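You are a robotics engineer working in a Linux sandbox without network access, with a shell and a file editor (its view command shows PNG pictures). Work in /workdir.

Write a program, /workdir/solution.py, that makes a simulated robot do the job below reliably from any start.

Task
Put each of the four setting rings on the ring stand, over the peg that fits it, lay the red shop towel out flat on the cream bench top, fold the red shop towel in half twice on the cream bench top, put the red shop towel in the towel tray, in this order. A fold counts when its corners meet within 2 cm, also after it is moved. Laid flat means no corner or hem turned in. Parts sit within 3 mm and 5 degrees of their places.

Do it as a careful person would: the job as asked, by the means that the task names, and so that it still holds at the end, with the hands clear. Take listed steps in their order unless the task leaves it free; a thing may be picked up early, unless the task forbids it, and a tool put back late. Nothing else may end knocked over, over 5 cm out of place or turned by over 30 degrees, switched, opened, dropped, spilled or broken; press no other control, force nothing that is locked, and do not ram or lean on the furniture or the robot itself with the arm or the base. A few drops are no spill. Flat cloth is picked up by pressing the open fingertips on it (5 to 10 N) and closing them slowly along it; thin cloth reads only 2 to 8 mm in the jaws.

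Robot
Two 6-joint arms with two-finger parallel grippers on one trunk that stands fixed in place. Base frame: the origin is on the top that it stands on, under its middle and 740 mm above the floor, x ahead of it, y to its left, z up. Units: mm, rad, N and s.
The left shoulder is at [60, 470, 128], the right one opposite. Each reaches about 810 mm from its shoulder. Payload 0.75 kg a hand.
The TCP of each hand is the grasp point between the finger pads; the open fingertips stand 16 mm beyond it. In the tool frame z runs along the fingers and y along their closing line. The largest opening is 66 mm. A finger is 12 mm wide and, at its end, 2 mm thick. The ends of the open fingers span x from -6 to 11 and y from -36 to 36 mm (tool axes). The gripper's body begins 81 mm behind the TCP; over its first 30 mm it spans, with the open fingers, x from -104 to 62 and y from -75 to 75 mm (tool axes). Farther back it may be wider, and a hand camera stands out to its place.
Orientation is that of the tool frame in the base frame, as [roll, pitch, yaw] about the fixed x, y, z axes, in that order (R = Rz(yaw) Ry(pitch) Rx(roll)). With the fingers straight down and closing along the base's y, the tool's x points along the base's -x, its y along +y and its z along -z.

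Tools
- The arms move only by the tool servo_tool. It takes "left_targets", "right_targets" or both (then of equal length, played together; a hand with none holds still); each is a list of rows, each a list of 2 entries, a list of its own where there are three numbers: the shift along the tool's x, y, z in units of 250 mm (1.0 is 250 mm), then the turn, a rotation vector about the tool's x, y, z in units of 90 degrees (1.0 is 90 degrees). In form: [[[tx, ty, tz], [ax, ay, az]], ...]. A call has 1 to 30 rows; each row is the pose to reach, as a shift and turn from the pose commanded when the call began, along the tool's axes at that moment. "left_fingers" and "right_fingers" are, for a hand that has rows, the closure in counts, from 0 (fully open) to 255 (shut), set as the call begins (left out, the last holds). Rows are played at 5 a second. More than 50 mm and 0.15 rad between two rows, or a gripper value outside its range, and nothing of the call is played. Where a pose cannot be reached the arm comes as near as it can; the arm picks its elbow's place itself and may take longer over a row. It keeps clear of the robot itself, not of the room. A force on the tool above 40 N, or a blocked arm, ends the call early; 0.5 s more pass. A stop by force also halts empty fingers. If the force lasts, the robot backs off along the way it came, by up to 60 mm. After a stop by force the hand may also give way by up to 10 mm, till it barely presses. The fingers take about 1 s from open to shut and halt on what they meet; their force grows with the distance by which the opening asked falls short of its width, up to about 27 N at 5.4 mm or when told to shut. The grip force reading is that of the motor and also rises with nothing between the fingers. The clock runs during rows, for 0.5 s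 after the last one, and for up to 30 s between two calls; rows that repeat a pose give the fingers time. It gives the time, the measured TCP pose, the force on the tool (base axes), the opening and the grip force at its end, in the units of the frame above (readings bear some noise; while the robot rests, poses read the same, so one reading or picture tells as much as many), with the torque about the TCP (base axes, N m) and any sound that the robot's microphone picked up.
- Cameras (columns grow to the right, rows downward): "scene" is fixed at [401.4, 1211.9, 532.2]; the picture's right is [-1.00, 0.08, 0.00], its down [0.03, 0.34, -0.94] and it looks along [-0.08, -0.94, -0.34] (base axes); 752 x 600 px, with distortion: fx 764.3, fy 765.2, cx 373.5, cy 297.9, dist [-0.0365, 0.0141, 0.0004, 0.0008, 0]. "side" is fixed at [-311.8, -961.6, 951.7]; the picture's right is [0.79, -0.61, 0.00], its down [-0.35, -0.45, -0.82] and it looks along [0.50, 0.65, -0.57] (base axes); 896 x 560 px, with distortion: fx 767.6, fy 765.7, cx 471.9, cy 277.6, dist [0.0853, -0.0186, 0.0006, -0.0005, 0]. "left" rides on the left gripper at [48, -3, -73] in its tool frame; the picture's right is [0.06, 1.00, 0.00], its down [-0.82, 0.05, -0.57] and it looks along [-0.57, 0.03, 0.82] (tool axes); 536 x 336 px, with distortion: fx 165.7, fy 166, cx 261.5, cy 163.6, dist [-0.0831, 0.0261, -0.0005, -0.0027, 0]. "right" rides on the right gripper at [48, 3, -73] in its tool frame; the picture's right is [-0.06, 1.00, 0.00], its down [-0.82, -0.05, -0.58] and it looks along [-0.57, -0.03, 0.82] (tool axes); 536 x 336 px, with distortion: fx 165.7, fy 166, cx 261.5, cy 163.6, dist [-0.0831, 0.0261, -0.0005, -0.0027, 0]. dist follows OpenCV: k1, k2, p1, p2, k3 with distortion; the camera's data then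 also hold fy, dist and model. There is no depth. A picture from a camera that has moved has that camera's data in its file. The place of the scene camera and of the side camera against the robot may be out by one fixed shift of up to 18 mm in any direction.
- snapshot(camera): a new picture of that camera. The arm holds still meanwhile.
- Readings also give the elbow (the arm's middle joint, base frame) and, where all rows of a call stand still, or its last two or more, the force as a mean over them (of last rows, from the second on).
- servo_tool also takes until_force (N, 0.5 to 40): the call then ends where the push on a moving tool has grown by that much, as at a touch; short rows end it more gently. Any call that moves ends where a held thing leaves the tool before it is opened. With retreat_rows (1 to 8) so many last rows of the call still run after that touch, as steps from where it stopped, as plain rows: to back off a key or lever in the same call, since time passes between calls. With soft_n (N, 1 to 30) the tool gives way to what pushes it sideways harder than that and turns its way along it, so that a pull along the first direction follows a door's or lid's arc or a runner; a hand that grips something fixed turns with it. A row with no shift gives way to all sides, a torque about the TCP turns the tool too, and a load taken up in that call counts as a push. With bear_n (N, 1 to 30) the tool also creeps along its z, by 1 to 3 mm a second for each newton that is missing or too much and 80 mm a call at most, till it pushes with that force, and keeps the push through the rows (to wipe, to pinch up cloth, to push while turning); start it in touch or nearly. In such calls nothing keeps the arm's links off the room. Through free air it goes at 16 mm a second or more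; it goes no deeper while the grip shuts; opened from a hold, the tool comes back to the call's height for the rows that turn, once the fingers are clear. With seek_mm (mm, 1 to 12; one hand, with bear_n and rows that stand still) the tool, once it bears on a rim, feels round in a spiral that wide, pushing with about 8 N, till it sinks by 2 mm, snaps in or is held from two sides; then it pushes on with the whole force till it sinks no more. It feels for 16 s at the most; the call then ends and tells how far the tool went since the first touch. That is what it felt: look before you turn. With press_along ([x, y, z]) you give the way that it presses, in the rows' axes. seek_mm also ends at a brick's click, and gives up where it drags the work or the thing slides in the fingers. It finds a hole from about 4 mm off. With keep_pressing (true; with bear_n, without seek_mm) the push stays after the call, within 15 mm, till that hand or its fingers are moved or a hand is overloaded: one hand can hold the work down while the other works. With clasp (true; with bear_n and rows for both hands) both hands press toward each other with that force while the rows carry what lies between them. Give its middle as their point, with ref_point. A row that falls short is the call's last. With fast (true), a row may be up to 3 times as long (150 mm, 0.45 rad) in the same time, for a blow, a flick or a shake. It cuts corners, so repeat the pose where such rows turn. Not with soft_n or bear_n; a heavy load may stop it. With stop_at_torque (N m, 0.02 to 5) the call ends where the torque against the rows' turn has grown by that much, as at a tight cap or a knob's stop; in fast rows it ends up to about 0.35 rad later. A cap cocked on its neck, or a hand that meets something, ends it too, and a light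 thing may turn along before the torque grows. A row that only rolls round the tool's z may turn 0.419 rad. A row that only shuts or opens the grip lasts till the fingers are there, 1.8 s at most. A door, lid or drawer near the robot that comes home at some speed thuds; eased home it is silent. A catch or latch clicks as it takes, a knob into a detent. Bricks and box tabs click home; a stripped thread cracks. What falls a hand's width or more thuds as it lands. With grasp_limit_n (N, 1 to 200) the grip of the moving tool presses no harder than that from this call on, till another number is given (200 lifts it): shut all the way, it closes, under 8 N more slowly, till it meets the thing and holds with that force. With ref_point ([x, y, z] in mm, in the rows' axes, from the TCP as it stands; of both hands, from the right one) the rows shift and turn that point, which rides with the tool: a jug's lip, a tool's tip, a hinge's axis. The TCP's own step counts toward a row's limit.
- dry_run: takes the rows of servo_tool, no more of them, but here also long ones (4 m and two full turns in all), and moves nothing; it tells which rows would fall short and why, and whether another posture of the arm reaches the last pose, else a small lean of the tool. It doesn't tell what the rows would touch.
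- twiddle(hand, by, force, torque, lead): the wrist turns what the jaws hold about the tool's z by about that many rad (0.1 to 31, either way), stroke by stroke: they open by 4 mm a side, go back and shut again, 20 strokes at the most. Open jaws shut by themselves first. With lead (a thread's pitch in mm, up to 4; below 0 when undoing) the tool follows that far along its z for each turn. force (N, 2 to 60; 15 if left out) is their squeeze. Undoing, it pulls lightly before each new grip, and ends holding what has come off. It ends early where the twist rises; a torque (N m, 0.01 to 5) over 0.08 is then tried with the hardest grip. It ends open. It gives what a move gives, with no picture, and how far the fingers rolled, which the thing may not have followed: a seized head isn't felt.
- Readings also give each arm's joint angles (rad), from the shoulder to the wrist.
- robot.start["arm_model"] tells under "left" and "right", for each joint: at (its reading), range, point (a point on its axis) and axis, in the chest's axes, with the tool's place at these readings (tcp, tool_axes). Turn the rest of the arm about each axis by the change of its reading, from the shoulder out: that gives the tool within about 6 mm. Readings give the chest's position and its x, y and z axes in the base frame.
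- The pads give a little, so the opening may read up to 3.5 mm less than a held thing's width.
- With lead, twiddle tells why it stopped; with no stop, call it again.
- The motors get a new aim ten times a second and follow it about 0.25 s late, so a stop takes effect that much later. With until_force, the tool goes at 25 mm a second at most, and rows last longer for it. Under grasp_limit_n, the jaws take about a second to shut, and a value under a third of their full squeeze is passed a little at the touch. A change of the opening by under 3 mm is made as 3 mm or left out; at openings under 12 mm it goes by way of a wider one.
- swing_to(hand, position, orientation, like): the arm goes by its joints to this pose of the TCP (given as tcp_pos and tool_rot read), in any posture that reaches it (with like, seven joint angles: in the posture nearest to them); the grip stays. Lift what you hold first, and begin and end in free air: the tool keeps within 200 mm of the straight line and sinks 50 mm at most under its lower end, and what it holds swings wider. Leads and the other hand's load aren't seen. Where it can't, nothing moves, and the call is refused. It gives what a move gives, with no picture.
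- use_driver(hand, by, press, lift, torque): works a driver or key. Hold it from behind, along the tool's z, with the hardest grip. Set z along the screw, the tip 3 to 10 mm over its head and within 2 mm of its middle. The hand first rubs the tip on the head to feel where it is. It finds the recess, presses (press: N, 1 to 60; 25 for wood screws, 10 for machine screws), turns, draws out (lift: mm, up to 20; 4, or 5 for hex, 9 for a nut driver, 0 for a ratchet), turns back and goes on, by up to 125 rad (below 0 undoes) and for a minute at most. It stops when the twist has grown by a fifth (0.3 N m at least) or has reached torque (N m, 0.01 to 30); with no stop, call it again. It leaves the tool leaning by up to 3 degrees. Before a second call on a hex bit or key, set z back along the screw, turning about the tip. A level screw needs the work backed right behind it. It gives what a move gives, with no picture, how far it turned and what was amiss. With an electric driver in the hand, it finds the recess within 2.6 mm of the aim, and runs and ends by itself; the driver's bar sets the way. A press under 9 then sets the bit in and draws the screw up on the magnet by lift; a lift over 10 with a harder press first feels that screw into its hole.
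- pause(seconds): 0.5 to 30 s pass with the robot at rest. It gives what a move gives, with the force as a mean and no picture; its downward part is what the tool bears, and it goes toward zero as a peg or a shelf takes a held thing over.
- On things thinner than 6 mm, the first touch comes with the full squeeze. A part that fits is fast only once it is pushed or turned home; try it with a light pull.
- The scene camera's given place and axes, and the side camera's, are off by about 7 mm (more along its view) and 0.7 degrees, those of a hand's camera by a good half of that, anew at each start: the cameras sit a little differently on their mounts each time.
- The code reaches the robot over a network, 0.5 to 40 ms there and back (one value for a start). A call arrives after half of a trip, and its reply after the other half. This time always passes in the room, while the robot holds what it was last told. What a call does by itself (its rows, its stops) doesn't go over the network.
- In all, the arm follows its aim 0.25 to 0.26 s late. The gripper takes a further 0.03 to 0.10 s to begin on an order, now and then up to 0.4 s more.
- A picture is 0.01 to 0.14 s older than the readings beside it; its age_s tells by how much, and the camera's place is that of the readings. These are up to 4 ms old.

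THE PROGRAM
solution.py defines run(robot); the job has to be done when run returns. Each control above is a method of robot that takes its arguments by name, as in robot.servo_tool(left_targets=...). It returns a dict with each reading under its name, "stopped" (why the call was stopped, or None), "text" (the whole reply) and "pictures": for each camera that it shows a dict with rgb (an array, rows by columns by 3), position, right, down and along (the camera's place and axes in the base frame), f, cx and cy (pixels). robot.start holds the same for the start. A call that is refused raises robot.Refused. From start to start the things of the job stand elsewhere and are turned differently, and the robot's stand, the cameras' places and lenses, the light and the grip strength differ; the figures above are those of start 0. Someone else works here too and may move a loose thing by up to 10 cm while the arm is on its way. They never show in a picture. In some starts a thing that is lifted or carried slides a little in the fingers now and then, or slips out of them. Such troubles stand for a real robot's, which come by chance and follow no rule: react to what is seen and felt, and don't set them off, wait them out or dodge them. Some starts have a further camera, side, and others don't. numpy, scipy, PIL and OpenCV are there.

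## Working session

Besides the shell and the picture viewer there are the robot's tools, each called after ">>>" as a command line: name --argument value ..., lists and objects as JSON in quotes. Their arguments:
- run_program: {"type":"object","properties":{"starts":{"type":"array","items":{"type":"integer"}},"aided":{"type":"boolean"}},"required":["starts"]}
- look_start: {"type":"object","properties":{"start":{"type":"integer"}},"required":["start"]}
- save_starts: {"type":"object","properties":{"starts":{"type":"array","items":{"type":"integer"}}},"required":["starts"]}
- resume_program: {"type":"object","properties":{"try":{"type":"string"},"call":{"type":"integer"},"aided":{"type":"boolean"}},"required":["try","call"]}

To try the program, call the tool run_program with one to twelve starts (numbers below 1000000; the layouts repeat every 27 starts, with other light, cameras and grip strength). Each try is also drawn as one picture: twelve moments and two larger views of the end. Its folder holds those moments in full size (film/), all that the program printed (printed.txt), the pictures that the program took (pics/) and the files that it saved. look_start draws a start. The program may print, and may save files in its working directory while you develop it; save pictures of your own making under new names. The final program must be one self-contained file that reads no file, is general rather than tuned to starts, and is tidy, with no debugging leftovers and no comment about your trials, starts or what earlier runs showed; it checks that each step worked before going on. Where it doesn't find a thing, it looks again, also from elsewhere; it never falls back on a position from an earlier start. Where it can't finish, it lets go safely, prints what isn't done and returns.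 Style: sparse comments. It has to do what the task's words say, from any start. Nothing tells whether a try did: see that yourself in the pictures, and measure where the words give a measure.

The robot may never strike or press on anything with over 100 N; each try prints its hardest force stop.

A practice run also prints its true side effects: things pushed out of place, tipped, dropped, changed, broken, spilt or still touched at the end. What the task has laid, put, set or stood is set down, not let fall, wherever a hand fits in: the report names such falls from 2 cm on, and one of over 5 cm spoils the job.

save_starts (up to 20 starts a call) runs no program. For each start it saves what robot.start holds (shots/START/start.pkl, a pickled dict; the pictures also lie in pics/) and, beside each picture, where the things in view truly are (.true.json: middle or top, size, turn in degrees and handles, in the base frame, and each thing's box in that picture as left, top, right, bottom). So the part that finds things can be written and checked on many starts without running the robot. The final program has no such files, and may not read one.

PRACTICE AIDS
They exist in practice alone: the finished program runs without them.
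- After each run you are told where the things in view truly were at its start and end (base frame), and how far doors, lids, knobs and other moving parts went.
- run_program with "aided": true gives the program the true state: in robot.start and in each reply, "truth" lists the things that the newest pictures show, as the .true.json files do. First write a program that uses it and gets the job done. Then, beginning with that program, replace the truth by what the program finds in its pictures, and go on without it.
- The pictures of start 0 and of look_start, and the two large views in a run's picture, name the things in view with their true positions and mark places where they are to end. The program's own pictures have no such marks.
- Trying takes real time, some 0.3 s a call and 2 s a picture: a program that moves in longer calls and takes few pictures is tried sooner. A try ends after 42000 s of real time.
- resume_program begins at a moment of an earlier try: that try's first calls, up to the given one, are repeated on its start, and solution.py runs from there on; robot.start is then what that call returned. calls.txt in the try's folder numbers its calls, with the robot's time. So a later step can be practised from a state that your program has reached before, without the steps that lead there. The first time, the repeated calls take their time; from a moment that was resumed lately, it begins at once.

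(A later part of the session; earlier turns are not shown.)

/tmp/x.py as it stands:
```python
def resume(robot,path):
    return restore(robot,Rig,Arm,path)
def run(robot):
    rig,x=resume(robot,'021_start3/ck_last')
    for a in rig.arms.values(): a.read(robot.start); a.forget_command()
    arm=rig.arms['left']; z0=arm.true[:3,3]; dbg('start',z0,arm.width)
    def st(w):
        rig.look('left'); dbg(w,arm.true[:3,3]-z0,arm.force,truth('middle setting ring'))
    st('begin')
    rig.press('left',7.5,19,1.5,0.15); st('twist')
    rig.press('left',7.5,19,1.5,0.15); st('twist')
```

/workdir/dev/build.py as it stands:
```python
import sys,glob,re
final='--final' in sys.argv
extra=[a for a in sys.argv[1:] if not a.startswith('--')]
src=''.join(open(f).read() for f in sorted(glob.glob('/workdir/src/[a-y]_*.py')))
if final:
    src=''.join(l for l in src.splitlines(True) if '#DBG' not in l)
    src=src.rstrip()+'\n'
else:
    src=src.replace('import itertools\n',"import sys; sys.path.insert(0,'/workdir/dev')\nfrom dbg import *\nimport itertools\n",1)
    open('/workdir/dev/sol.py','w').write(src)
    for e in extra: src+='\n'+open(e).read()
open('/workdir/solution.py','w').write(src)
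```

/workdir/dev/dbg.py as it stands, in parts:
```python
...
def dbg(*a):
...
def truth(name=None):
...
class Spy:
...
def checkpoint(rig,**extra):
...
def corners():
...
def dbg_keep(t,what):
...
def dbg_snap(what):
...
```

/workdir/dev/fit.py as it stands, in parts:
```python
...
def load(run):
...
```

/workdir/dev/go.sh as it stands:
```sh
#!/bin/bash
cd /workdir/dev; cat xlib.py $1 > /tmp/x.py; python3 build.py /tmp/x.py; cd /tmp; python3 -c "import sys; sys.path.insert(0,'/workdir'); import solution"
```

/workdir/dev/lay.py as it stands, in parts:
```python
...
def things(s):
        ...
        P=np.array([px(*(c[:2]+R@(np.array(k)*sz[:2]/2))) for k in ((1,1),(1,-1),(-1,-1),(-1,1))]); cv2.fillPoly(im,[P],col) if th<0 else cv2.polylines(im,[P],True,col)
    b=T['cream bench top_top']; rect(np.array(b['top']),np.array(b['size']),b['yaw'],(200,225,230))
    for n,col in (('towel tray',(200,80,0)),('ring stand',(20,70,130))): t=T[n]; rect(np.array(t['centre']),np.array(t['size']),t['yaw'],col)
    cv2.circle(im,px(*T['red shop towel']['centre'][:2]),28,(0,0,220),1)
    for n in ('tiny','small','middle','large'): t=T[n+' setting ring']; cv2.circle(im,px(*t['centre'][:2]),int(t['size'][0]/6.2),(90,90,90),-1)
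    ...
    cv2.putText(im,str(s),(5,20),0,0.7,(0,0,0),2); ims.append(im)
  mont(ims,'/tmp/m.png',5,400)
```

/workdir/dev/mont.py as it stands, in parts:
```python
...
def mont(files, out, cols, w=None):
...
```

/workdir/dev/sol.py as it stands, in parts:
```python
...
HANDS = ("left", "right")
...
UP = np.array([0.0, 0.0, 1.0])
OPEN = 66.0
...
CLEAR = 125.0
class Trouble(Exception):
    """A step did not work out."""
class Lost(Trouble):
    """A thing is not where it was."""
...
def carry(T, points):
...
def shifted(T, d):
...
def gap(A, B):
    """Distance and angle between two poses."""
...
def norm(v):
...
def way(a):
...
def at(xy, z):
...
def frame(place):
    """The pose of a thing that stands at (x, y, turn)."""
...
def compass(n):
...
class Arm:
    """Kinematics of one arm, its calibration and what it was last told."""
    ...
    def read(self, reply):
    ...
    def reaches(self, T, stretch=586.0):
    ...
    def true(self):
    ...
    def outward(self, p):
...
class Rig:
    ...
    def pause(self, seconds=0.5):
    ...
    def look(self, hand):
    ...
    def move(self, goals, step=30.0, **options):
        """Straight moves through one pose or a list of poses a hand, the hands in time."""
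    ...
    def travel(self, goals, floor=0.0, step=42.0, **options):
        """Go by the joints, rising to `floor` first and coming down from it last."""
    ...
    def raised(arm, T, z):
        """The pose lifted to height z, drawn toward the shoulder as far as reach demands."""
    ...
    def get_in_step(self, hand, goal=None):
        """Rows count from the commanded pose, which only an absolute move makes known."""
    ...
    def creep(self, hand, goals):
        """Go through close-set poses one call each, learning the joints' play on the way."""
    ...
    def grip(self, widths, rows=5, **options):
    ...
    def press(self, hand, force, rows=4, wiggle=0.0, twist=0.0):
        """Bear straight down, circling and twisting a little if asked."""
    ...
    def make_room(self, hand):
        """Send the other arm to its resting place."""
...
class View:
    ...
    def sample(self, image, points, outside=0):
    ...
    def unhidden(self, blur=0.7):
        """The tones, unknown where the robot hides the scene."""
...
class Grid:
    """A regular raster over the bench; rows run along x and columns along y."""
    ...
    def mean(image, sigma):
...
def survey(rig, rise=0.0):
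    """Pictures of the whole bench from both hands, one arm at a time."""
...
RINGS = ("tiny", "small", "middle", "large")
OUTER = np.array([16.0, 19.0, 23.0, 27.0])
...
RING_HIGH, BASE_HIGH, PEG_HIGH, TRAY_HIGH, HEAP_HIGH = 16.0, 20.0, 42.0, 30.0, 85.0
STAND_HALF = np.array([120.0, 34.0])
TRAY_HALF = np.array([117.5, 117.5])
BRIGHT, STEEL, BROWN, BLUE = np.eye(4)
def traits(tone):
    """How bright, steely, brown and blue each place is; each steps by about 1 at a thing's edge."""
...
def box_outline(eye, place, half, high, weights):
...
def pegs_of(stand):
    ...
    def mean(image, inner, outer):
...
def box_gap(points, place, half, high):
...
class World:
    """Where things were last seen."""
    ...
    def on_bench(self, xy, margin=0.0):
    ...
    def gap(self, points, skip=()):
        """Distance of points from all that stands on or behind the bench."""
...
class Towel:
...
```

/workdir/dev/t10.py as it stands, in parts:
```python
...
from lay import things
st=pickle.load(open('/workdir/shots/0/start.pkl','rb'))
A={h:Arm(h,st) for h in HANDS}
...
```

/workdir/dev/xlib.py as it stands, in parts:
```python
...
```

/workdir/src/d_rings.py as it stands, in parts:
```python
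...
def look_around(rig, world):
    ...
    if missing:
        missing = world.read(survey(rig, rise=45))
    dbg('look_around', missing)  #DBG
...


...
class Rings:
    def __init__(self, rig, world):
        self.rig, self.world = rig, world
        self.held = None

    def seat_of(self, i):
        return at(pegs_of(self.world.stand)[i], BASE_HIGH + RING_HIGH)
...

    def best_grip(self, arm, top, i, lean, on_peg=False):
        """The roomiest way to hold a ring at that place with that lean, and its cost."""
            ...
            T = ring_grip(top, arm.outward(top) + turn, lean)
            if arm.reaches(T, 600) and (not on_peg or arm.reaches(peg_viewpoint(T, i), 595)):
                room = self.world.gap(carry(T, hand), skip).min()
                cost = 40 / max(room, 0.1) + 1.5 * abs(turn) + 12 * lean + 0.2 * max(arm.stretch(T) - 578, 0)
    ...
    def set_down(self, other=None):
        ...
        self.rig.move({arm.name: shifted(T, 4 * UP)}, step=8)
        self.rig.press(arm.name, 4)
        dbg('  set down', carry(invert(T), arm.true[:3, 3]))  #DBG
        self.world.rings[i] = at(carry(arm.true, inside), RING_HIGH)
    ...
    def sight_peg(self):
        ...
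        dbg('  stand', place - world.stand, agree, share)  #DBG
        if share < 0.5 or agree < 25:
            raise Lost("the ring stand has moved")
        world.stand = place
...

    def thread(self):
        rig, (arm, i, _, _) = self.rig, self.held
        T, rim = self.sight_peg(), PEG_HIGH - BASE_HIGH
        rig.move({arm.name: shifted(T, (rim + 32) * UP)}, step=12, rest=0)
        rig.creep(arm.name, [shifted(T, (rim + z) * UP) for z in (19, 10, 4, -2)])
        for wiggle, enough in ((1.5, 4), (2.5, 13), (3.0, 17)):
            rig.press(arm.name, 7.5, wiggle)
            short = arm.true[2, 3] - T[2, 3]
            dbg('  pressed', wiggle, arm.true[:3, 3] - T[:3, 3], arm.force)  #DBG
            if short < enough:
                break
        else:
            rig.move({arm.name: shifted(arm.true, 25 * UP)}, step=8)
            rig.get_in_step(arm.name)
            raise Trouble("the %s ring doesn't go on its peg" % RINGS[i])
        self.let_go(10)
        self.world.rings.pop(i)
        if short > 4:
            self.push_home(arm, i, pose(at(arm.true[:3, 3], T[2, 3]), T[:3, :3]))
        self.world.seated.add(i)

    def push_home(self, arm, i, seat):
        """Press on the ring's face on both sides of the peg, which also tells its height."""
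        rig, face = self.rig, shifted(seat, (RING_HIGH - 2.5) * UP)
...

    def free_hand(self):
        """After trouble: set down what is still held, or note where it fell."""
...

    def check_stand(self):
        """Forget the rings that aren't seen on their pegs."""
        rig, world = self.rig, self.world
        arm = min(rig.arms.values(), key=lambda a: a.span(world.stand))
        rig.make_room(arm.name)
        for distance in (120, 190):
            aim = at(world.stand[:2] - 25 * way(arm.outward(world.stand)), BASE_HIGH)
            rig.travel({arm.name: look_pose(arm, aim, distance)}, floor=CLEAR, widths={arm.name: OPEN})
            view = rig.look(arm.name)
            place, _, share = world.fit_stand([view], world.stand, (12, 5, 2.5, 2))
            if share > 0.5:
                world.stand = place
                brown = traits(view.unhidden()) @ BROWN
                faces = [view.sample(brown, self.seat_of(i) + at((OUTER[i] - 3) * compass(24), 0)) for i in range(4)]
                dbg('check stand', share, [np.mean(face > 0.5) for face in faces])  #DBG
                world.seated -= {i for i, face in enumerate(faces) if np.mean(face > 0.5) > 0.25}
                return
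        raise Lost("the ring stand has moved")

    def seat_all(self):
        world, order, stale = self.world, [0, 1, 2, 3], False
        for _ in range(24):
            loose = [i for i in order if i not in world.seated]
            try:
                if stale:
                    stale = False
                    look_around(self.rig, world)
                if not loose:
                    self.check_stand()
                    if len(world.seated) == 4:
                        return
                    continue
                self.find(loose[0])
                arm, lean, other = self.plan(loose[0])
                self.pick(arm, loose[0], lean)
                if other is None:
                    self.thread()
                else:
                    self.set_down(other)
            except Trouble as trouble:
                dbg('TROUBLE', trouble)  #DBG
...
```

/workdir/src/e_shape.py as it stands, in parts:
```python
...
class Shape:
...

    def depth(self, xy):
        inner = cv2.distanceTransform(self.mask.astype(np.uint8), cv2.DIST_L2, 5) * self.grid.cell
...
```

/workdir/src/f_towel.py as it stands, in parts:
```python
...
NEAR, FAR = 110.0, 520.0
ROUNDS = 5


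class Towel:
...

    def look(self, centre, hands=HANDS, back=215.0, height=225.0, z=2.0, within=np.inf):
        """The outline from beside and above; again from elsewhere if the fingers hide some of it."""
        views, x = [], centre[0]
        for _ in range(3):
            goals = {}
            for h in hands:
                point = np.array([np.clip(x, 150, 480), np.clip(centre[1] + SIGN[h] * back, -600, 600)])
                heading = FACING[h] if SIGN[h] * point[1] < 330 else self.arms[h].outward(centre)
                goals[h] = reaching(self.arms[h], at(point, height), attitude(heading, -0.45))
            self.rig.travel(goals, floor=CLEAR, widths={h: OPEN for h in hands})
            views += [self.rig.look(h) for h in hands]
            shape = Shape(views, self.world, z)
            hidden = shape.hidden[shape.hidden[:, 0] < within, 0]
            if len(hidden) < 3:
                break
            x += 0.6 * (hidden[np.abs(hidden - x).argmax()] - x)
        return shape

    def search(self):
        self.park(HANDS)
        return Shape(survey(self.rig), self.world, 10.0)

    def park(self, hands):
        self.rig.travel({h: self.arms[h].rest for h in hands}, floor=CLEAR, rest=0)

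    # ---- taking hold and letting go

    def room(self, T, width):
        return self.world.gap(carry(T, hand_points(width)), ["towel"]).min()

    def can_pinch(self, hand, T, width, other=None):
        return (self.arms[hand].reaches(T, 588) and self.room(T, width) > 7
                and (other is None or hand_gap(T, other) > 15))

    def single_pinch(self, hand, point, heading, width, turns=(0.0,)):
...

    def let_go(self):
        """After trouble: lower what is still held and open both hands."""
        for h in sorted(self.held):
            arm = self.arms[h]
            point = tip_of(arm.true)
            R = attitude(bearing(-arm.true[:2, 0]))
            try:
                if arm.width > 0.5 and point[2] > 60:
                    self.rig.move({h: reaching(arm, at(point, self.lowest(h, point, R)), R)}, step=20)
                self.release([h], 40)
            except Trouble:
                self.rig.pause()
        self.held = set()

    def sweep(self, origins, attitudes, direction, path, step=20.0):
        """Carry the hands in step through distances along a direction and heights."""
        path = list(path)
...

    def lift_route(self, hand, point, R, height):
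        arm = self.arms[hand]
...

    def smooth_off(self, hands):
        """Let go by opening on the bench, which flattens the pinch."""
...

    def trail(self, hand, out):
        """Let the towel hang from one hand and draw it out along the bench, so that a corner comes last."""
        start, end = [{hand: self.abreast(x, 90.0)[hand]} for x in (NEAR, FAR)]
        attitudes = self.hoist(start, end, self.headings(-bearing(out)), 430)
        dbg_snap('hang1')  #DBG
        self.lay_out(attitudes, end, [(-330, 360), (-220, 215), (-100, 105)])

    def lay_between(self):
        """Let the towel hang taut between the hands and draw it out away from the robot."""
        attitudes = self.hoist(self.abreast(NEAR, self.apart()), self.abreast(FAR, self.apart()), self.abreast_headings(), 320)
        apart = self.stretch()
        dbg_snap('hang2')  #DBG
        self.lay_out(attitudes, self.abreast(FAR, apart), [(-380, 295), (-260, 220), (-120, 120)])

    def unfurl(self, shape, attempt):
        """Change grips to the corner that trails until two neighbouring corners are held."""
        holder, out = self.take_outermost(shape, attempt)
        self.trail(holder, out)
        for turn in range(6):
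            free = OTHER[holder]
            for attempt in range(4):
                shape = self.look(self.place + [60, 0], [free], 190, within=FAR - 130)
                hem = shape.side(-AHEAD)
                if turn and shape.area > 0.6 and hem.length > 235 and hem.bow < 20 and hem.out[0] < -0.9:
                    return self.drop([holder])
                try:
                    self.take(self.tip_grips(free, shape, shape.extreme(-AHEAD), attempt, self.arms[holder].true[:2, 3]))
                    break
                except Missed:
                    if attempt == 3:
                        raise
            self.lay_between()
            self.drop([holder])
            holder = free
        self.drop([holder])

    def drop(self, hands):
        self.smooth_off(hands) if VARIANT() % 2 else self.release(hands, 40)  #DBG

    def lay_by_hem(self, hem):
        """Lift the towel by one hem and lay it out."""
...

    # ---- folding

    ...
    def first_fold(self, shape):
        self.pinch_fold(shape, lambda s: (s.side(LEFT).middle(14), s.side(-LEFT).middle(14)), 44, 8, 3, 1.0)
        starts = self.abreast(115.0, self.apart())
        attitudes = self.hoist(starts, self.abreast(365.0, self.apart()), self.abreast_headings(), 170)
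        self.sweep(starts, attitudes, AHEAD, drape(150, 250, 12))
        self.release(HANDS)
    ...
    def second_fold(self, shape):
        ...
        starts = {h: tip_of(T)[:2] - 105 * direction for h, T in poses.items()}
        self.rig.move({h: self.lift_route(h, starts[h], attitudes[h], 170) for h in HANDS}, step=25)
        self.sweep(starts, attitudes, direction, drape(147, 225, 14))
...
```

```bash
cd /workdir && python3 - <<'E'
def sub(f,a,b,n=1):
    s=open(f).read(); assert s.count(a)>=1,(f,a); open(f,'w').write(s.replace(a,b,n))
def cut(f,a,b,new):
    s=open(f).read(); i=s.index(a); j=s.index(b,i) if b else len(s); open(f,'w').write(s[:i]+new+s[j:])
f='src/d_rings.py'
sub(f,'survey(rig, rise=45)','survey(rig, rise=-40)')
sub(f,'def best_grip(self, arm, top, i, lean, on_peg=False):','def best_grip(self, arm, top, i, lean, on_peg=False, shift=None):')
sub(f,'''            if arm.reaches(T, 600) and (not on_peg or arm.reaches(peg_viewpoint(T, i), 595)):
''','''            also = shifted(T, shift) if shift is not None else peg_viewpoint(T, i) if on_peg else T
            if arm.reaches(T, 600) and arm.reaches(also, 598):
''')
sub(f,'if share < 0.5 or agree < 25:','if share < 0.5 or agree < 15:')
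sub(f,'''        self.rig.press(arm.name, 4)
        dbg('  set down\'''','''        self.rig.press(arm.name, 4)
        dbg('  set down\'''')
cut(f,'    def thread(self):','    def free_hand','''    def thread(self):
        rig, (arm, i, _, _) = self.rig, self.held
        T, rim = self.sight_peg(), PEG_HIGH - BASE_HIGH
        for _ in range(3):
            rig.move({arm.name: shifted(T, (rim + 32) * UP)}, step=12, rest=0)
            rig.creep(arm.name, [shifted(T, (rim + z) * UP) for z in (19, 10, 4, -2)])
            if norm(arm.true[:2, 3] - T[:2, 3]) < 1.8:
                break
        for attempt in range(6):
            rig.press(arm.name, 7.5, 19, wiggle=2.5 if attempt else 1.5, twist=0.15 if attempt else 0.0)
            short = arm.true[2, 3] - T[2, 3]
            dbg('  pressed', attempt, arm.true[:3, 3] - T[:3, 3], arm.force)  #DBG
            if short < 4.5 or attempt > 1 and short > rim - 2.5:
                break
        if short >= 4.5:
            rig.move({arm.name: rig.raised(arm, arm.true, T[2, 3] + rim + 20)}, step=6)
            rig.get_in_step(arm.name)
            raise Trouble("the %s ring doesn't go on its peg" % RINGS[i])
        self.let_go(10)
        self.world.rings.pop(i)
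        self.world.seated.add(i)

''')
cut(f,'    def check_stand(self):',None,'''    def check_stand(self):
        """Measure the stand's place and see which pegs carry their rings."""
        rig, world = self.rig, self.world
        arm = min(rig.arms.values(), key=lambda a: a.span(world.stand))
        rig.make_room(arm.name)
        for distance in (130, 190):
            aim = at(world.stand[:2] - 25 * way(arm.outward(world.stand)), BASE_HIGH)
            rig.travel({arm.name: look_pose(arm, aim, distance)}, floor=CLEAR, widths={arm.name: OPEN})
            view = rig.look(arm.name)
            place, _, share = max((world.fit_stand([view], world.stand + [0, 0, turn], (14, 7, 3, 2))
                                   for turn in (0, 0.15, -0.15, 0.3, -0.3)), key=lambda fit: fit[1])
            brown = traits(view.unhidden()) @ BROWN
            faces = [view.sample(brown, at(peg + (OUTER[i] - 3) * compass(24), BASE_HIGH + RING_HIGH), np.nan)
                     for i, peg in enumerate(pegs_of(place))]
            dbg('check stand', place, share, [(np.mean(f > 0.5).round(2), np.mean(f < 0.5).round(2)) for f in faces])  #DBG
            if share > 0.5:
                world.stand = place
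                world.seated |= {i for i, face in enumerate(faces) if np.mean(face < 0.5) > 0.85}
                world.seated -= {i for i, face in enumerate(faces) if np.mean(face > 0.5) > 0.25}
                world.rings = {i: top for i, top in world.rings.items() if i not in world.seated}
                return
        raise Lost("the ring stand has moved")

    def seat_all(self):
        world, order, stale, searches = self.world, [0, 1, 2, 3], False, 0
        for _ in range(24):
            loose = [i for i in order if i not in world.seated]
            try:
                if stale:
                    stale, searches = False, searches + 1
                    if searches > 5:
                        break
                    if look_around(self.rig, world):
                        self.check_stand()
                elif not loose:
                    self.check_stand()
                    if len(world.seated) == 4:
                        return
                else:
                    self.find(loose[0])
                    arm, lean, other = self.plan(loose[0])
                    self.pick(arm, loose[0], lean)
                    self.thread() if other is None else self.set_down(other)
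            except Trouble as trouble:
                dbg('TROUBLE', trouble)  #DBG
                self.free_hand()
                stale = isinstance(trouble, Lost)
                order = [i for i in order if i not in loose[:1]] + loose[:1]
        raise Trouble("not on its peg: " + ", ".join(RINGS[i] + " ring" for i in order if i not in world.seated))

    # ---- making room on the bench

    def drag(self, i, shift):
        """Slide the stand by one of its rings."""
        rig, top, shift = self.rig, self.seat_of(i) + 4 * UP, at(shift, 0)
        cost, T, arm = min(((*self.best_grip(arm, top, i, lean, True, shift), arm)
                            for arm in rig.arms.values() for lean in LEANS), key=lambda grip: grip[0])
        if T is None:
            raise Trouble("can't get hold of the ring stand")
        rig.make_room(arm.name)
        rig.travel({arm.name: rig.raised(arm, T, T[2, 3] + 45)}, floor=CLEAR, widths={arm.name: 2 * OUTER[i] + 14}, rest=0)
        rig.creep(arm.name, [shifted(T, z * UP) for z in (28, 16, 6, 0)])
        first = arm.true[:2, 3]
        try:
            rig.grip({arm.name: 0})
            dbg('drag', RINGS[i], arm.name, shift, 'cost', cost, 'width', arm.width)  #DBG
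            if abs(arm.width - 2 * OUTER[i]) < 5:
                rig.move({arm.name: shifted(T, shift)}, step=12, rest=2)
                dbg('  dragged', arm.true[:3, 3] - T[:3, 3] - shift, arm.force)  #DBG
        finally:
            self.world.stand = self.world.stand + at(arm.true[:2, 3] - first, 0)
            rig.grip({arm.name: 2 * OUTER[i] + 14}, rows=3)
            rig.move({arm.name: rig.raised(arm, arm.true, arm.true[2, 3] + 35)}, step=8, rest=0)

    def way_out(self, area, half):
        """The shortest clear slide that takes the stand off an area."""
        world, shifts = self.world, Grid((-200, -100), (420, 520), 20.0).xy.reshape(-1, 2)
        rim = at(box_outline(np.zeros(3), world.stand, STAND_HALF, 0.0, BLUE)[0][::3], 5.0)
        swept = rim + at(shifts, 0)[:, None, None] * np.linspace(0, 1, 9)[:, None, None]
        room = world.gap(swept, ["stand"] + [("peg", i) for i in range(4)]).min(2)
        cost = norm(shifts) + 10 * np.maximum(-box_gap(swept[:, -1], area, half, 500).min(1), 0)
        cost += 8 * np.maximum(np.minimum(room[:, 0], 20) - room.min(1), 0)
        cost += 2 * np.maximum(np.minimum(room[:, 0], 45) - room[:, -1], 0)
        span = np.min([arm.span(pegs_of(world.stand)[2] + shifts) for arm in self.rig.arms.values()], 0)
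        cost += 1e4 * ~world.on_bench(swept[:, -1], 10).all(1) + 3 * np.maximum(span - max(590, span[norm(shifts).argmin()]), 0)
        return shifts[cost.argmin()]

    def slide_stand(self, next_slide):
        """Slide the stand and look at it again until `next_slide` is content."""
        for _ in range(6):
            try:
                self.check_stand()
                i, shift = next_slide()
                if norm(shift) < 12:
                    return True
                self.drag(i, shift)
            except Lost:
                look_around(self.rig, self.world)
            except Trouble as trouble:
                dbg('TROUBLE', trouble)  #DBG
                self.rig.pause()
        return False

    def move_aside(self, area, half):
        self.home = self.world.stand
        if self.way_out(area, half).any():
            self.slide_stand(lambda: (2, self.way_out(area, half - 20 * (self.world.stand is not self.home and norm(self.world.stand - self.home) > 15))))

    def put_back(self):
        def next_slide():
            off = pegs_of(self.home) - pegs_of(self.world.stand)
            return (2, off[2]) if norm(off[2]) > 12 else (0, off[0] * (norm(off[0]) > 20))

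        return self.slide_stand(next_slide)


''')
sub(f,'        self.held = None\n\n    def seat_of','        self.held = self.home = None\n\n    def seat_of')
cut(f,'    def move_aside','    def put_back','''    def move_aside(self, area, half):
        def next_slide():
            return 2, self.way_out(area, half) * self.way_out(area, half - 20).any()

        self.home = self.world.stand
        if next_slide()[1].any():
            self.slide_stand(next_slide)

''')
E
cd dev; python3 build.py; cat > t12.py <<'E'
from off import *
from lay import things
import time
s0=pickle.load(open('/workdir/shots/0/start.pkl','rb'))
class R: arms={h:Arm(h,s0) for h in HANDS}
ims=[]
for s in range(27):
    T=things(s); w=World(R.arms); b=T['cream bench top_top']; c=np.array(b['top'][:2]); sz=np.array(b['size'][:2])[::-1] if abs(abs(b['yaw'])-90)<5 else np.array(b['size'][:2])
    w.low=np.array([0,c[1]-sz[1]/2]); w.high=c+sz/2
    w.tray=np.array([*T['towel tray']['centre'][:2],0.]); st=T['ring stand']; w.stand=np.array([*st['centre'][:2],np.radians(st['yaw'])]); w.seated={0,1,2,3}
    hc=np.array(T['red shop towel']['centre'][:2]); G=Grid(hc-100,hc+100,20.).xy.reshape(-1,2); w.heap=at(G[norm(G-hc)<90],60)
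    r=Rings(R,w); y0=max(35,w.tray[1]+321.5); area=np.array([280,y0,0]); half=np.array([290,245])
    t=time.time(); sh=r.way_out(area,half)*r.way_out(area,half-20).any(); dt=time.time()-t
    cost=min(r.best_grip(a,r.seat_of(2)+4*UP,2,l,True,at(sh,0))[0] for a in R.arms.values() for l in LEANS)
    print(s,sh,'cost %.1f'%cost,'%.1fs'%dt,end=' | ')
    im=np.full((300,460,3),255,np.uint8); px=lambda p:(int(230-p[1]/3.1),int(255-p[0]/3.1))
    def rect(pl,h,col,fill=True):
        P=np.array([px(carry(frame(pl),at(np.array(k)*h,0))) for k in ((1,1),(1,-1),(-1,-1),(-1,1))]); cv2.fillPoly(im,[P],col) if fill else cv2.polylines(im,[P],True,col)
    rect(np.array([*c,0]),sz/2,(200,225,230)); rect(w.tray,TRAY_HALF,(200,80,0)); rect(w.stand,STAND_HALF,(20,70,130)); rect(w.stand+at(sh,0),STAND_HALF,(0,0,0),False); rect(area,half,(0,160,0),False)
    cv2.circle(im,px(hc),32,(0,0,220),1); cv2.putText(im,str(s),(5,20),0,0.7,(0,0,0),2); ims.append(im)
mont(ims,'/tmp/m.png',6,260)
E
python3 t12.py
```

```text
0 [ 40. 100.] cost 1.3 2.3s | 1 [60. 20.] cost 2.2 2.3s | 2 [ 20. 220.] cost 2.6 2.3s | 3 [  0. 100.] cost 2.1 2.2s | 4 [ 40. 100.] cost 2.4 2.2s | 5 [160. 140.] cost 2.9 2.3s | 6 [100.  80.] cost 1.6 2.2s | 7 [  0. 100.] cost 3.1 2.2s | 8 [ 80. 140.] cost 2.8 2.2s | 9 [20. 60.] cost 5.4 2.1s | 10 [0. 0.] cost 1.7 2.2s | 11 [ 40. 140.] cost 2.8 2.1s | 12 [140. 220.] cost 3.0 2.2s | 13 [ 0. 80.] cost 2.4 2.1s | 14 [0. 0.] cost 1.7 2.1s | 15 [320. 240.] cost 1.1 2.1s | 16 [20. 80.] cost 3.2 2.1s | 17 [  0. 100.] cost 3.2 2.1s | 18 [0. 0.] cost 2.0 2.1s | 19 [220. 120.] cost 2.1 2.1s | 20 [ 80. 120.] cost 2.3 2.1s | 21 [60. 40.] cost 2.0 2.1s | 22 [0. 0.] cost 1.5 2.1s | 23 [  0. 120.] cost 2.2 2.2s | 24 [100. 100.] cost 2.0 2.2s | 25 [  0. 100.] cost 2.6 2.3s | 26 [0. 0.] cost 2.1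 2.2s | 
```

View /tmp/m.png

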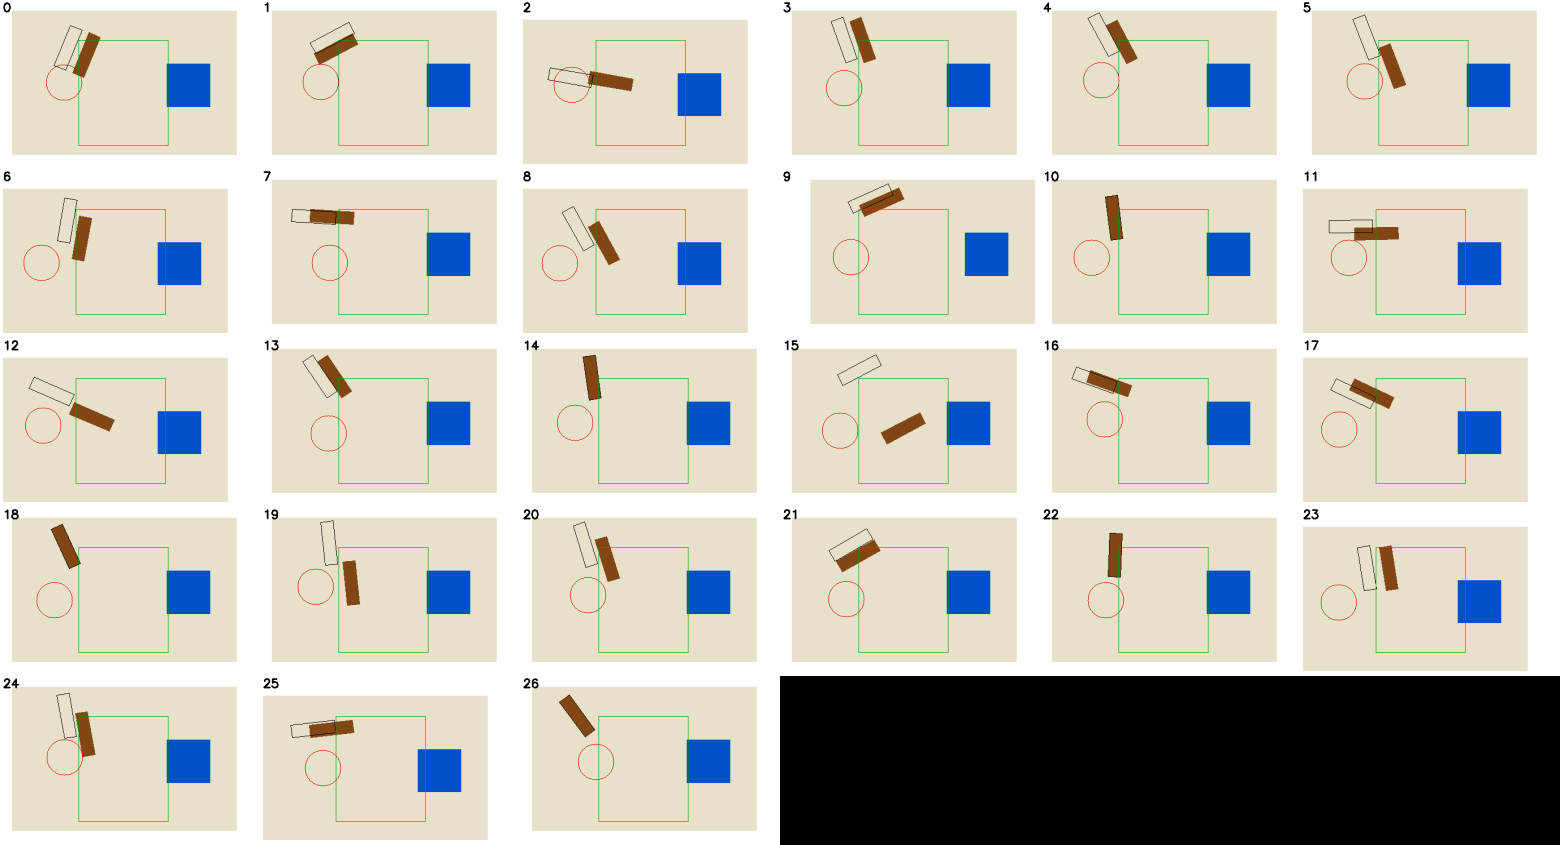

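```bash
cd /workdir && python3 - <<'E'
def sub(f,a,b,n=1):
    s=open(f).read(); assert s.count(a)>=1,(f,a); open(f,'w').write(s.replace(a,b,n))
f='src/d_rings.py'
sub(f,'''["stand"] + [("peg", i) for i in range(4)]).min(2)
''','''["stand"] + [("peg", i) for i in range(4)])
''')
sub(f,'''        cost += 8 * np.maximum(np.minimum(room[:, 0], 20) - room.min(1), 0)
        cost += 2 * np.maximum(np.minimum(room[:, 0], 45) - room[:, -1], 0)
''','''        cost += 0.02 * norm(shifts) * np.maximum(20 - room, 0).sum(2).mean(1) * 2
        cost += 2 * np.maximum(np.minimum(room[:, 0].min(), 45) - room[:, -1].min(1), 0)
''')
sub(f,"0.02 * norm(shifts) * np.maximum(20 - room, 0).sum(2).mean(1) * 2","0.04 * norm(shifts) * np.maximum(20 - room, 0).sum(2).mean(1)")
sub('dev/t12.py','area=np.array([280,y0,0]); half=np.array([290,245])','area=np.array([270,y0,0]); half=np.array([280,235])')
E
cd dev; python3 build.py; python3 t12.py
```

```text
0 [100.  60.] cost 1.3 2.4s | 1 [40.  0.] cost 2.2 2.4s | 2 [260.  20.] cost 3.7 2.4s | 3 [ 0. 80.] cost 2.1 2.5s | 4 [ 40. 100.] cost 2.4 2.4s | 5 [160. 140.] cost 2.9 2.4s | 6 [100.  80.] cost 1.6 2.3s | 7 [ 0. 80.] cost 3.1 2.4s | 8 [ 40. 120.] cost 2.8 2.4s | 9 [0. 0.] cost 5.4 2.4s | 10 [0. 0.] cost 1.7 2.4s | 11 [ 60. 120.] cost 2.8 2.4s | 12 [120. 200.] cost 3.0 2.4s | 13 [ 0. 60.] cost 2.4 2.5s | 14 [0. 0.] cost 1.7 2.3s | 15 [300. 220.] cost 1.1 2.3s | 16 [20. 60.] cost 3.2 2.3s | 17 [  0. 100.] cost 3.2 2.3s | 18 [0. 0.] cost 2.0 2.3s | 19 [220. 100.] cost 2.1 2.3s | 20 [ 60. 100.] cost 2.3 2.3s | 21 [40. 20.] cost 2.0 2.3s | 22 [0. 0.] cost 1.5 2.3s | 23 [  0. 120.] cost 2.2 2.3s | 24 [120.  80.] cost 2.0 2.4s | 25 [80.  0.] cost 2.6 2.3s | 26 [0. 0.] cost 2.1 2.3s | 
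```

View /tmp/m.png

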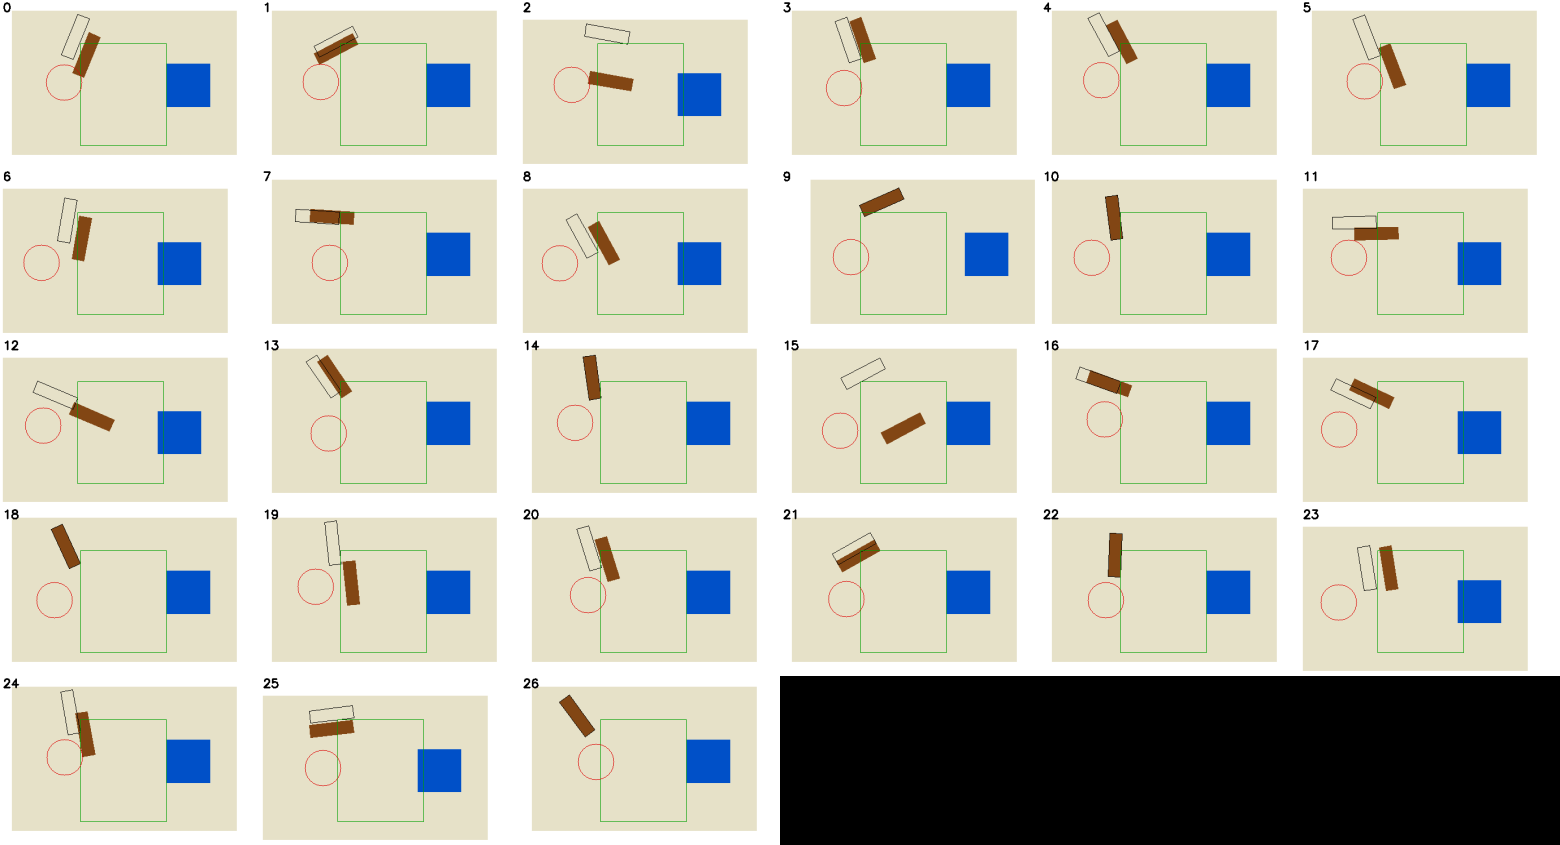

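```bash
cd /workdir && python3 - <<'E'
def sub(f,a,b,n=1):
    s=open(f).read(); assert s.count(a)>=1,(f,a); open(f,'w').write(s.replace(a,b,n))
def cut(f,a,b,new):
    s=open(f).read(); i=s.index(a); j=s.index(b,i) if b else len(s); open(f,'w').write(s[:i]+new+s[j:])
f='src/e_shape.py'
sub(f,'''    def depth(self, xy):''','''    def straights(self):
        """Fairly straight stretches of the outline that are no longer than a hem."""
        bends = np.vstack([cv2.approxPolyDP(self.rim.astype(np.float32), 5, True)[:, 0], self.corners])
        sides = [Side(self.rim, a, b) for a, b in itertools.permutations(bends, 2) if 205 < norm(a - b) < SIDE + 20]
        return [side for side in sides if side.bow < 22 and np.ptp(side.s[np.abs(side.t) < 22]) < SIDE + 30]

    def depth(self, xy):''')
f='src/f_towel.py'
sub(f,'ROUNDS = 5\n','ROUNDS = 7\n')
cut(f,'    def look(self, centre','    def park','''    def look(self, centre, hands=HANDS, back=215.0, height=225.0, z=2.0, within=np.inf):
        """The outline from beside and above; again from elsewhere if the fingers hide some of it."""
        views, x = [], centre[0]
        for _ in range(3):
            goals = {}
            for h in hands:
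                point = np.array([np.clip(x, 150, 480), np.clip(centre[1] + SIGN[h] * back, -600, 600)])
                heading = FACING[h] if SIGN[h] * point[1] < 330 else self.arms[h].outward(centre)
                goals[h] = reaching(self.arms[h], at(point, height), attitude(heading, -0.45))
            self.rig.travel(goals, floor=CLEAR, widths={h: OPEN for h in hands})
            views += [self.rig.look(h) for h in hands]
            shape = Shape(views, self.world, z)
            hidden = shape.hidden[shape.hidden[:, 0] < within, 0]
            if len(hidden) < 3:
                break
            x += 0.6 * (hidden[np.abs(hidden - x).argmax()] - x)
        return shape

    def search(self):
        self.park(HANDS)
        try:
            return Shape(survey(self.rig), self.world, 10.0)
        except Lost:
            return Shape(survey(self.rig, rise=-40), self.world, 10.0)

    def find(self, centre):
        """Look where the towel should be, or else everywhere."""
        try:
            shape = self.look(centre)
            return shape if len(shape.hidden) < 40 else self.search()
        except Lost:
            return self.search()

''')
cut(f,'    def let_go(self):','    def sweep','''    def let_go(self):
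        """After trouble: lower what is still held and open both hands."""
        hands, goals = sorted(self.held), {}
        for h in hands:
            arm, point = self.arms[h], tip_of(self.arms[h].true)
            R = attitude(bearing(-arm.true[:2, 0]))
            goals[h] = reaching(arm, at(point, min(point[2], self.lowest(h, point, R))), R)
        for step in (lambda: self.rig.move(goals, step=20), lambda: self.release(hands, 40)) if hands else ():
            try:
                step()
            except Trouble as trouble:
                dbg('TROUBLE in let_go', trouble)  #DBG
                self.rig.pause()
        self.held = set()

''')
cut(f,'    def lift_route(','    def smooth_off','''    def lift_route(self, hand, point, height, turn=0.0, R=None):
        """Up and over to a point, turning by that much about the vertical and ending in attitude R."""
        arm = self.arms[hand]
        start, unturned = tip_of(arm.true), arm.true if R is None else pose(0, rot_z(-turn) @ R)
        return [reaching(arm, at(start[:2] + t * (point - start[:2]), max(start[2], share * height)),
                         rot_z(t * turn) @ blend(arm.true, unturned, t)[:3, :3])
                for t, share in ((0.02, 0.25), (0.15, 0.55), (0.3, 0.75), (0.45, 0.87), (0.6, 0.94), (0.8, 0.98), (1, 1))]

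    def hoist(self, starts, ends, turn, height):
        """Lift toward the starts, turning the hands as nearly by `turn` as the way on to the ends allows."""
        choices = {h: [] for h in starts}
        for h, off, lean in itertools.product(starts, np.arange(-21, 22) * 0.3, (0.0, 0.3, 0.55)):
            arm = self.arms[h]
            if abs(turn + off) > 4.8:
                continue
            R = attitude(bearing(-arm.true[:2, 0]) + turn + off, lean, FACING[h])
            route = self.lift_route(h, starts[h], height, turn + off, R)
            route += [reaching(arm, at(starts[h] + t * (ends[h] - starts[h]), z), R) for t, z in ((0.5, height / 2), (1, 58))]
            if arm.can_follow([arm.true] + route[1:]) and min(self.room(T, 10) for T in route[1:]) > 8:
                twist = abs(off) if len(starts) == 2 else abs(wrap(off)) + 0.05 * abs(turn + off)
                choices[h].append((twist + lean, R, route))
        for choice in sorted(itertools.product(*choices.values()), key=lambda c: sum(hand[0] for hand in c))[:400]:
            costs, attitudes, routes = zip(*choice)
            if len(routes) == 1 or min(map(hand_gap, *routes)) > 12:
                dbg('  hoist', turn, np.array(costs))  #DBG
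                self.rig.move({h: route[:-2] for h, route in zip(starts, routes)}, step=25)
                return dict(zip(starts, attitudes))
        raise Trouble("no room to lift the towel")

    def between(self):
        return tip_of(self.arms["left"].true) - tip_of(self.arms["right"].true)

    def hoist_abreast(self, start, end, height):
        """Lift with both hands, the line between them along y; gives their attitudes and their distance."""
        apart, turn = norm(self.between()), wrap(np.pi / 2 - bearing(self.between()))
        return self.hoist(self.abreast(start, apart), self.abreast(end, apart), turn, height), apart

    def stretch(self):
        """Draw the hands apart until the towel is taut between them."""
        for _ in range(8):
            before = norm(self.between())
            if before > 300:
                break
            self.rig.move({h: shifted(arm.true, at(12 * SIGN[h] * LEFT, 0)) for h, arm in self.arms.items()}, step=6)
            dbg('  stretch', '-', before, norm(self.between()), [a.force for a in self.arms.values()])  #DBG
            if norm(self.between()) - before < 14:
                break
        return norm(self.between()) - 6

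''')
cut(f,'    def trail(self','    # ---- folding','''    def trail(self, hand, out):
        """Let the towel hang from one hand and draw it out along the bench, so that a corner comes last."""
        start, end = [{hand: self.abreast(x, 90.0)[hand]} for x in (NEAR, FAR)]
        attitudes = self.hoist(start, end, -bearing(out), 430)
        dbg_snap('hang1')  #DBG
        self.lay_out(attitudes, end, [(-330, 360), (-220, 215), (-100, 105)])

    def unfurl(self, shape, attempt):
        """Hang the towel by two opposite corners and lay it down again, its hems trailing."""
        holder, out = self.take_outermost(shape, attempt)
        self.trail(holder, out)
        free = OTHER[holder]
        for attempt in range(4):
            shape = self.look(self.place + [60, 0], [free], 190, within=FAR - 130)
            try:
                self.take(self.tip_grips(free, shape, shape.extreme(-AHEAD), attempt, self.arms[holder].true[:2, 3]))
                break
            except Missed:
                if attempt == 3:
                    raise
        attitudes, _ = self.hoist_abreast(NEAR, 470.0, 320)
        apart = self.stretch()
        dbg_snap('hang2')  #DBG
        self.lay_out(attitudes, self.abreast(470.0, apart), [(-340, 295), (-230, 205), (-110, 110)])
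        self.release(HANDS, 40)

    def hem_grips(self, shape, leading, width):
        """Poses at both ends of what looks most like a hem, and its way out."""
        def merit(hem):
            return min(hem.length, SIDE) - 3 * hem.bow - 70 * max(hem.out @ leading, 0) + 25 * abs(hem.out[0])

        for hem in sorted(shape.straights(), key=merit, reverse=True):
            ear = min(EAR, (hem.length - 174) / 2)
            poses = self.pair_pinch(hem.point(ear, 14), hem.point(hem.length - ear, 14), width, along=True)
            dbg('  hem', hem.start, 'length', hem.length, 'bow', hem.bow, 'out', hem.out, merit(hem), poses is not None)  #DBG
            if poses is not None:
                return poses, hem.out
        return None, None

    def lay_by_hem(self, poses, out, width):
        """Lift the towel by one hem and draw it out with that hem first; gives the way it went."""
        self.gather(poses, width, 8)
        direction = AHEAD * np.sign(across(out) @ self.between()[:2])
        start, end = (90.0, 445.0) if direction[0] > 0 else (475.0, 125.0)
        attitudes, apart = self.hoist_abreast(start, end, 330)
        dbg_snap('hang3')  #DBG
        self.sweep(self.abreast(end, apart), attitudes, direction, [(-325, 285), (-180, 150), (-35, 28), (0, 10)])
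        self.smooth_off(HANDS)
        return direction

    def spread(self, shape):
        """Gives the towel's outline once it lies flat."""
        leading, centre, misses, stalls, best = np.zeros(2), shape.centre, 0, 0, 0.0
        for attempt in range(ROUNDS):
            dbg('spread', attempt, 'area', shape.area, 'misfit', shape.misfit(AHEAD, SIDE, SIDE))  #DBG
            if shape.misfit(AHEAD, SIDE, SIDE) < 12 and abs(shape.side(AHEAD).out[1]) < 0.35:
                return shape
            stalls, best = (0, shape.area) if shape.area > min(best + 0.04, 0.8) else (stalls + 1, best)
            width = 44 + 6 * min(misses, 2)
            poses, out = self.hem_grips(shape, leading, width) if shape.area > 0.4 and stalls < 2 else (None, None)
            try:
                if poses is not None:
                    leading = self.lay_by_hem(poses, out, width)
                    centre = self.place + [25 * leading[0], 0]
                else:
                    self.unfurl(shape, misses)
                    leading, centre, best = AHEAD, self.place + [100, 0], 0.0
                misses = 0
            except Trouble as trouble:
                dbg('TROUBLE', trouble)  #DBG
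                misses += isinstance(trouble, Missed)
                stalls -= isinstance(trouble, Missed) and misses < 3
                centre = np.mean([self.arms[h].true[:2, 3] for h in self.held], 0) if self.held else shape.centre
                self.let_go()
            dbg_keep(self, 'spread')  #DBG
            shape = self.find(centre)
        raise Trouble("the towel doesn't lie flat")

''')
sub(f,'''        starts = self.abreast(115.0, self.apart())
        attitudes = self.hoist(starts, self.abreast(365.0, self.apart()), self.abreast_headings(), 170)
        self.sweep(starts, attitudes, AHEAD, drape(150, 250, 12))''','''        attitudes, apart = self.hoist_abreast(115.0, 365.0, 170)
        self.sweep(self.abreast(115.0, apart), attitudes, AHEAD, drape(150, 250, 12))''')
sub(f,'self.lift_route(h, starts[h], attitudes[h], 170)','self.lift_route(h, starts[h], 170)')
E
cat > dev/x_t1.py <<'E'
def stage(T,what,shape):
    C=corners(); D=norm(C[:,None]-C[None]); D2=norm(C[:,None,:2]-C[None,:,:2])
    dbg('STAGE',what,C.astype(int).tolist(),'nearest',np.sort(D,1)[:,1].round(),'max3 %.0f max2 %.0f'%(D.max(),D2.max()),'open',truth('red shop towel').get('lies_open')); dbg_keep(T,what)
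def cloth(rig,world,rings,shape=None):
    place=np.array([280.0,max(35,world.tray[1]+321.5)])
    T=Towel(rig,world,place)
    if shape is None:
        rings.move_aside(np.array([270,place[1],0]),np.array([280,235])); dbg('ASIDE',world.stand,truth('ring stand'))
        checkpoint(rig,world=world.__dict__,home=rings.home)
    try:
        shape=T.spread(shape or T.search()); stage(T,'flat',shape)
        shape=T.first_fold(shape); stage(T,'fold1',shape)
        shape=T.second_fold(shape); stage(T,'fold2',shape)
        shape=T.stow(shape); stage(T,'tray',shape)
    except Trouble as t: dbg('FAILED',t); T.let_go(); return
    world.heap=None
    dbg('BACK',rings.put_back(),world.stand-rings.home,world.seated); T.park(HANDS)
def run(robot):
    import traceback
    try: run0(robot)
    except Exception: dbg('CRASH',traceback.format_exc()); print('crash')
def run0(robot):
    if 'RUN' in globals():
        rig,x=resume(robot,RUN); world=World(rig.arms); world.__dict__.update(x['world']); rings=Rings(rig,world)
    else:
        robot=Spy(robot); rig=Rig(robot); dbg(time.strftime('%H:%M:%S'))
        views=survey(rig); dbg('cal',calibrate(rig.arms,views))
        world=World(rig.arms); dbg(world.read(views))
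        rings=Rings(rig,world); rings.seat_all(); dbg('RINGS',world.seated)
        checkpoint(rig,world=world.__dict__)
    cloth(rig,world,rings)
E
dev/go.sh x_t1.py; grep -n "apart()\|headings\|self.drop" src/f_towel.py; python3 -m pyflakes solution.py 2>/dev/null | grep -v "may be undefined\|unable to detect" | head
```

```text
(no output)
```

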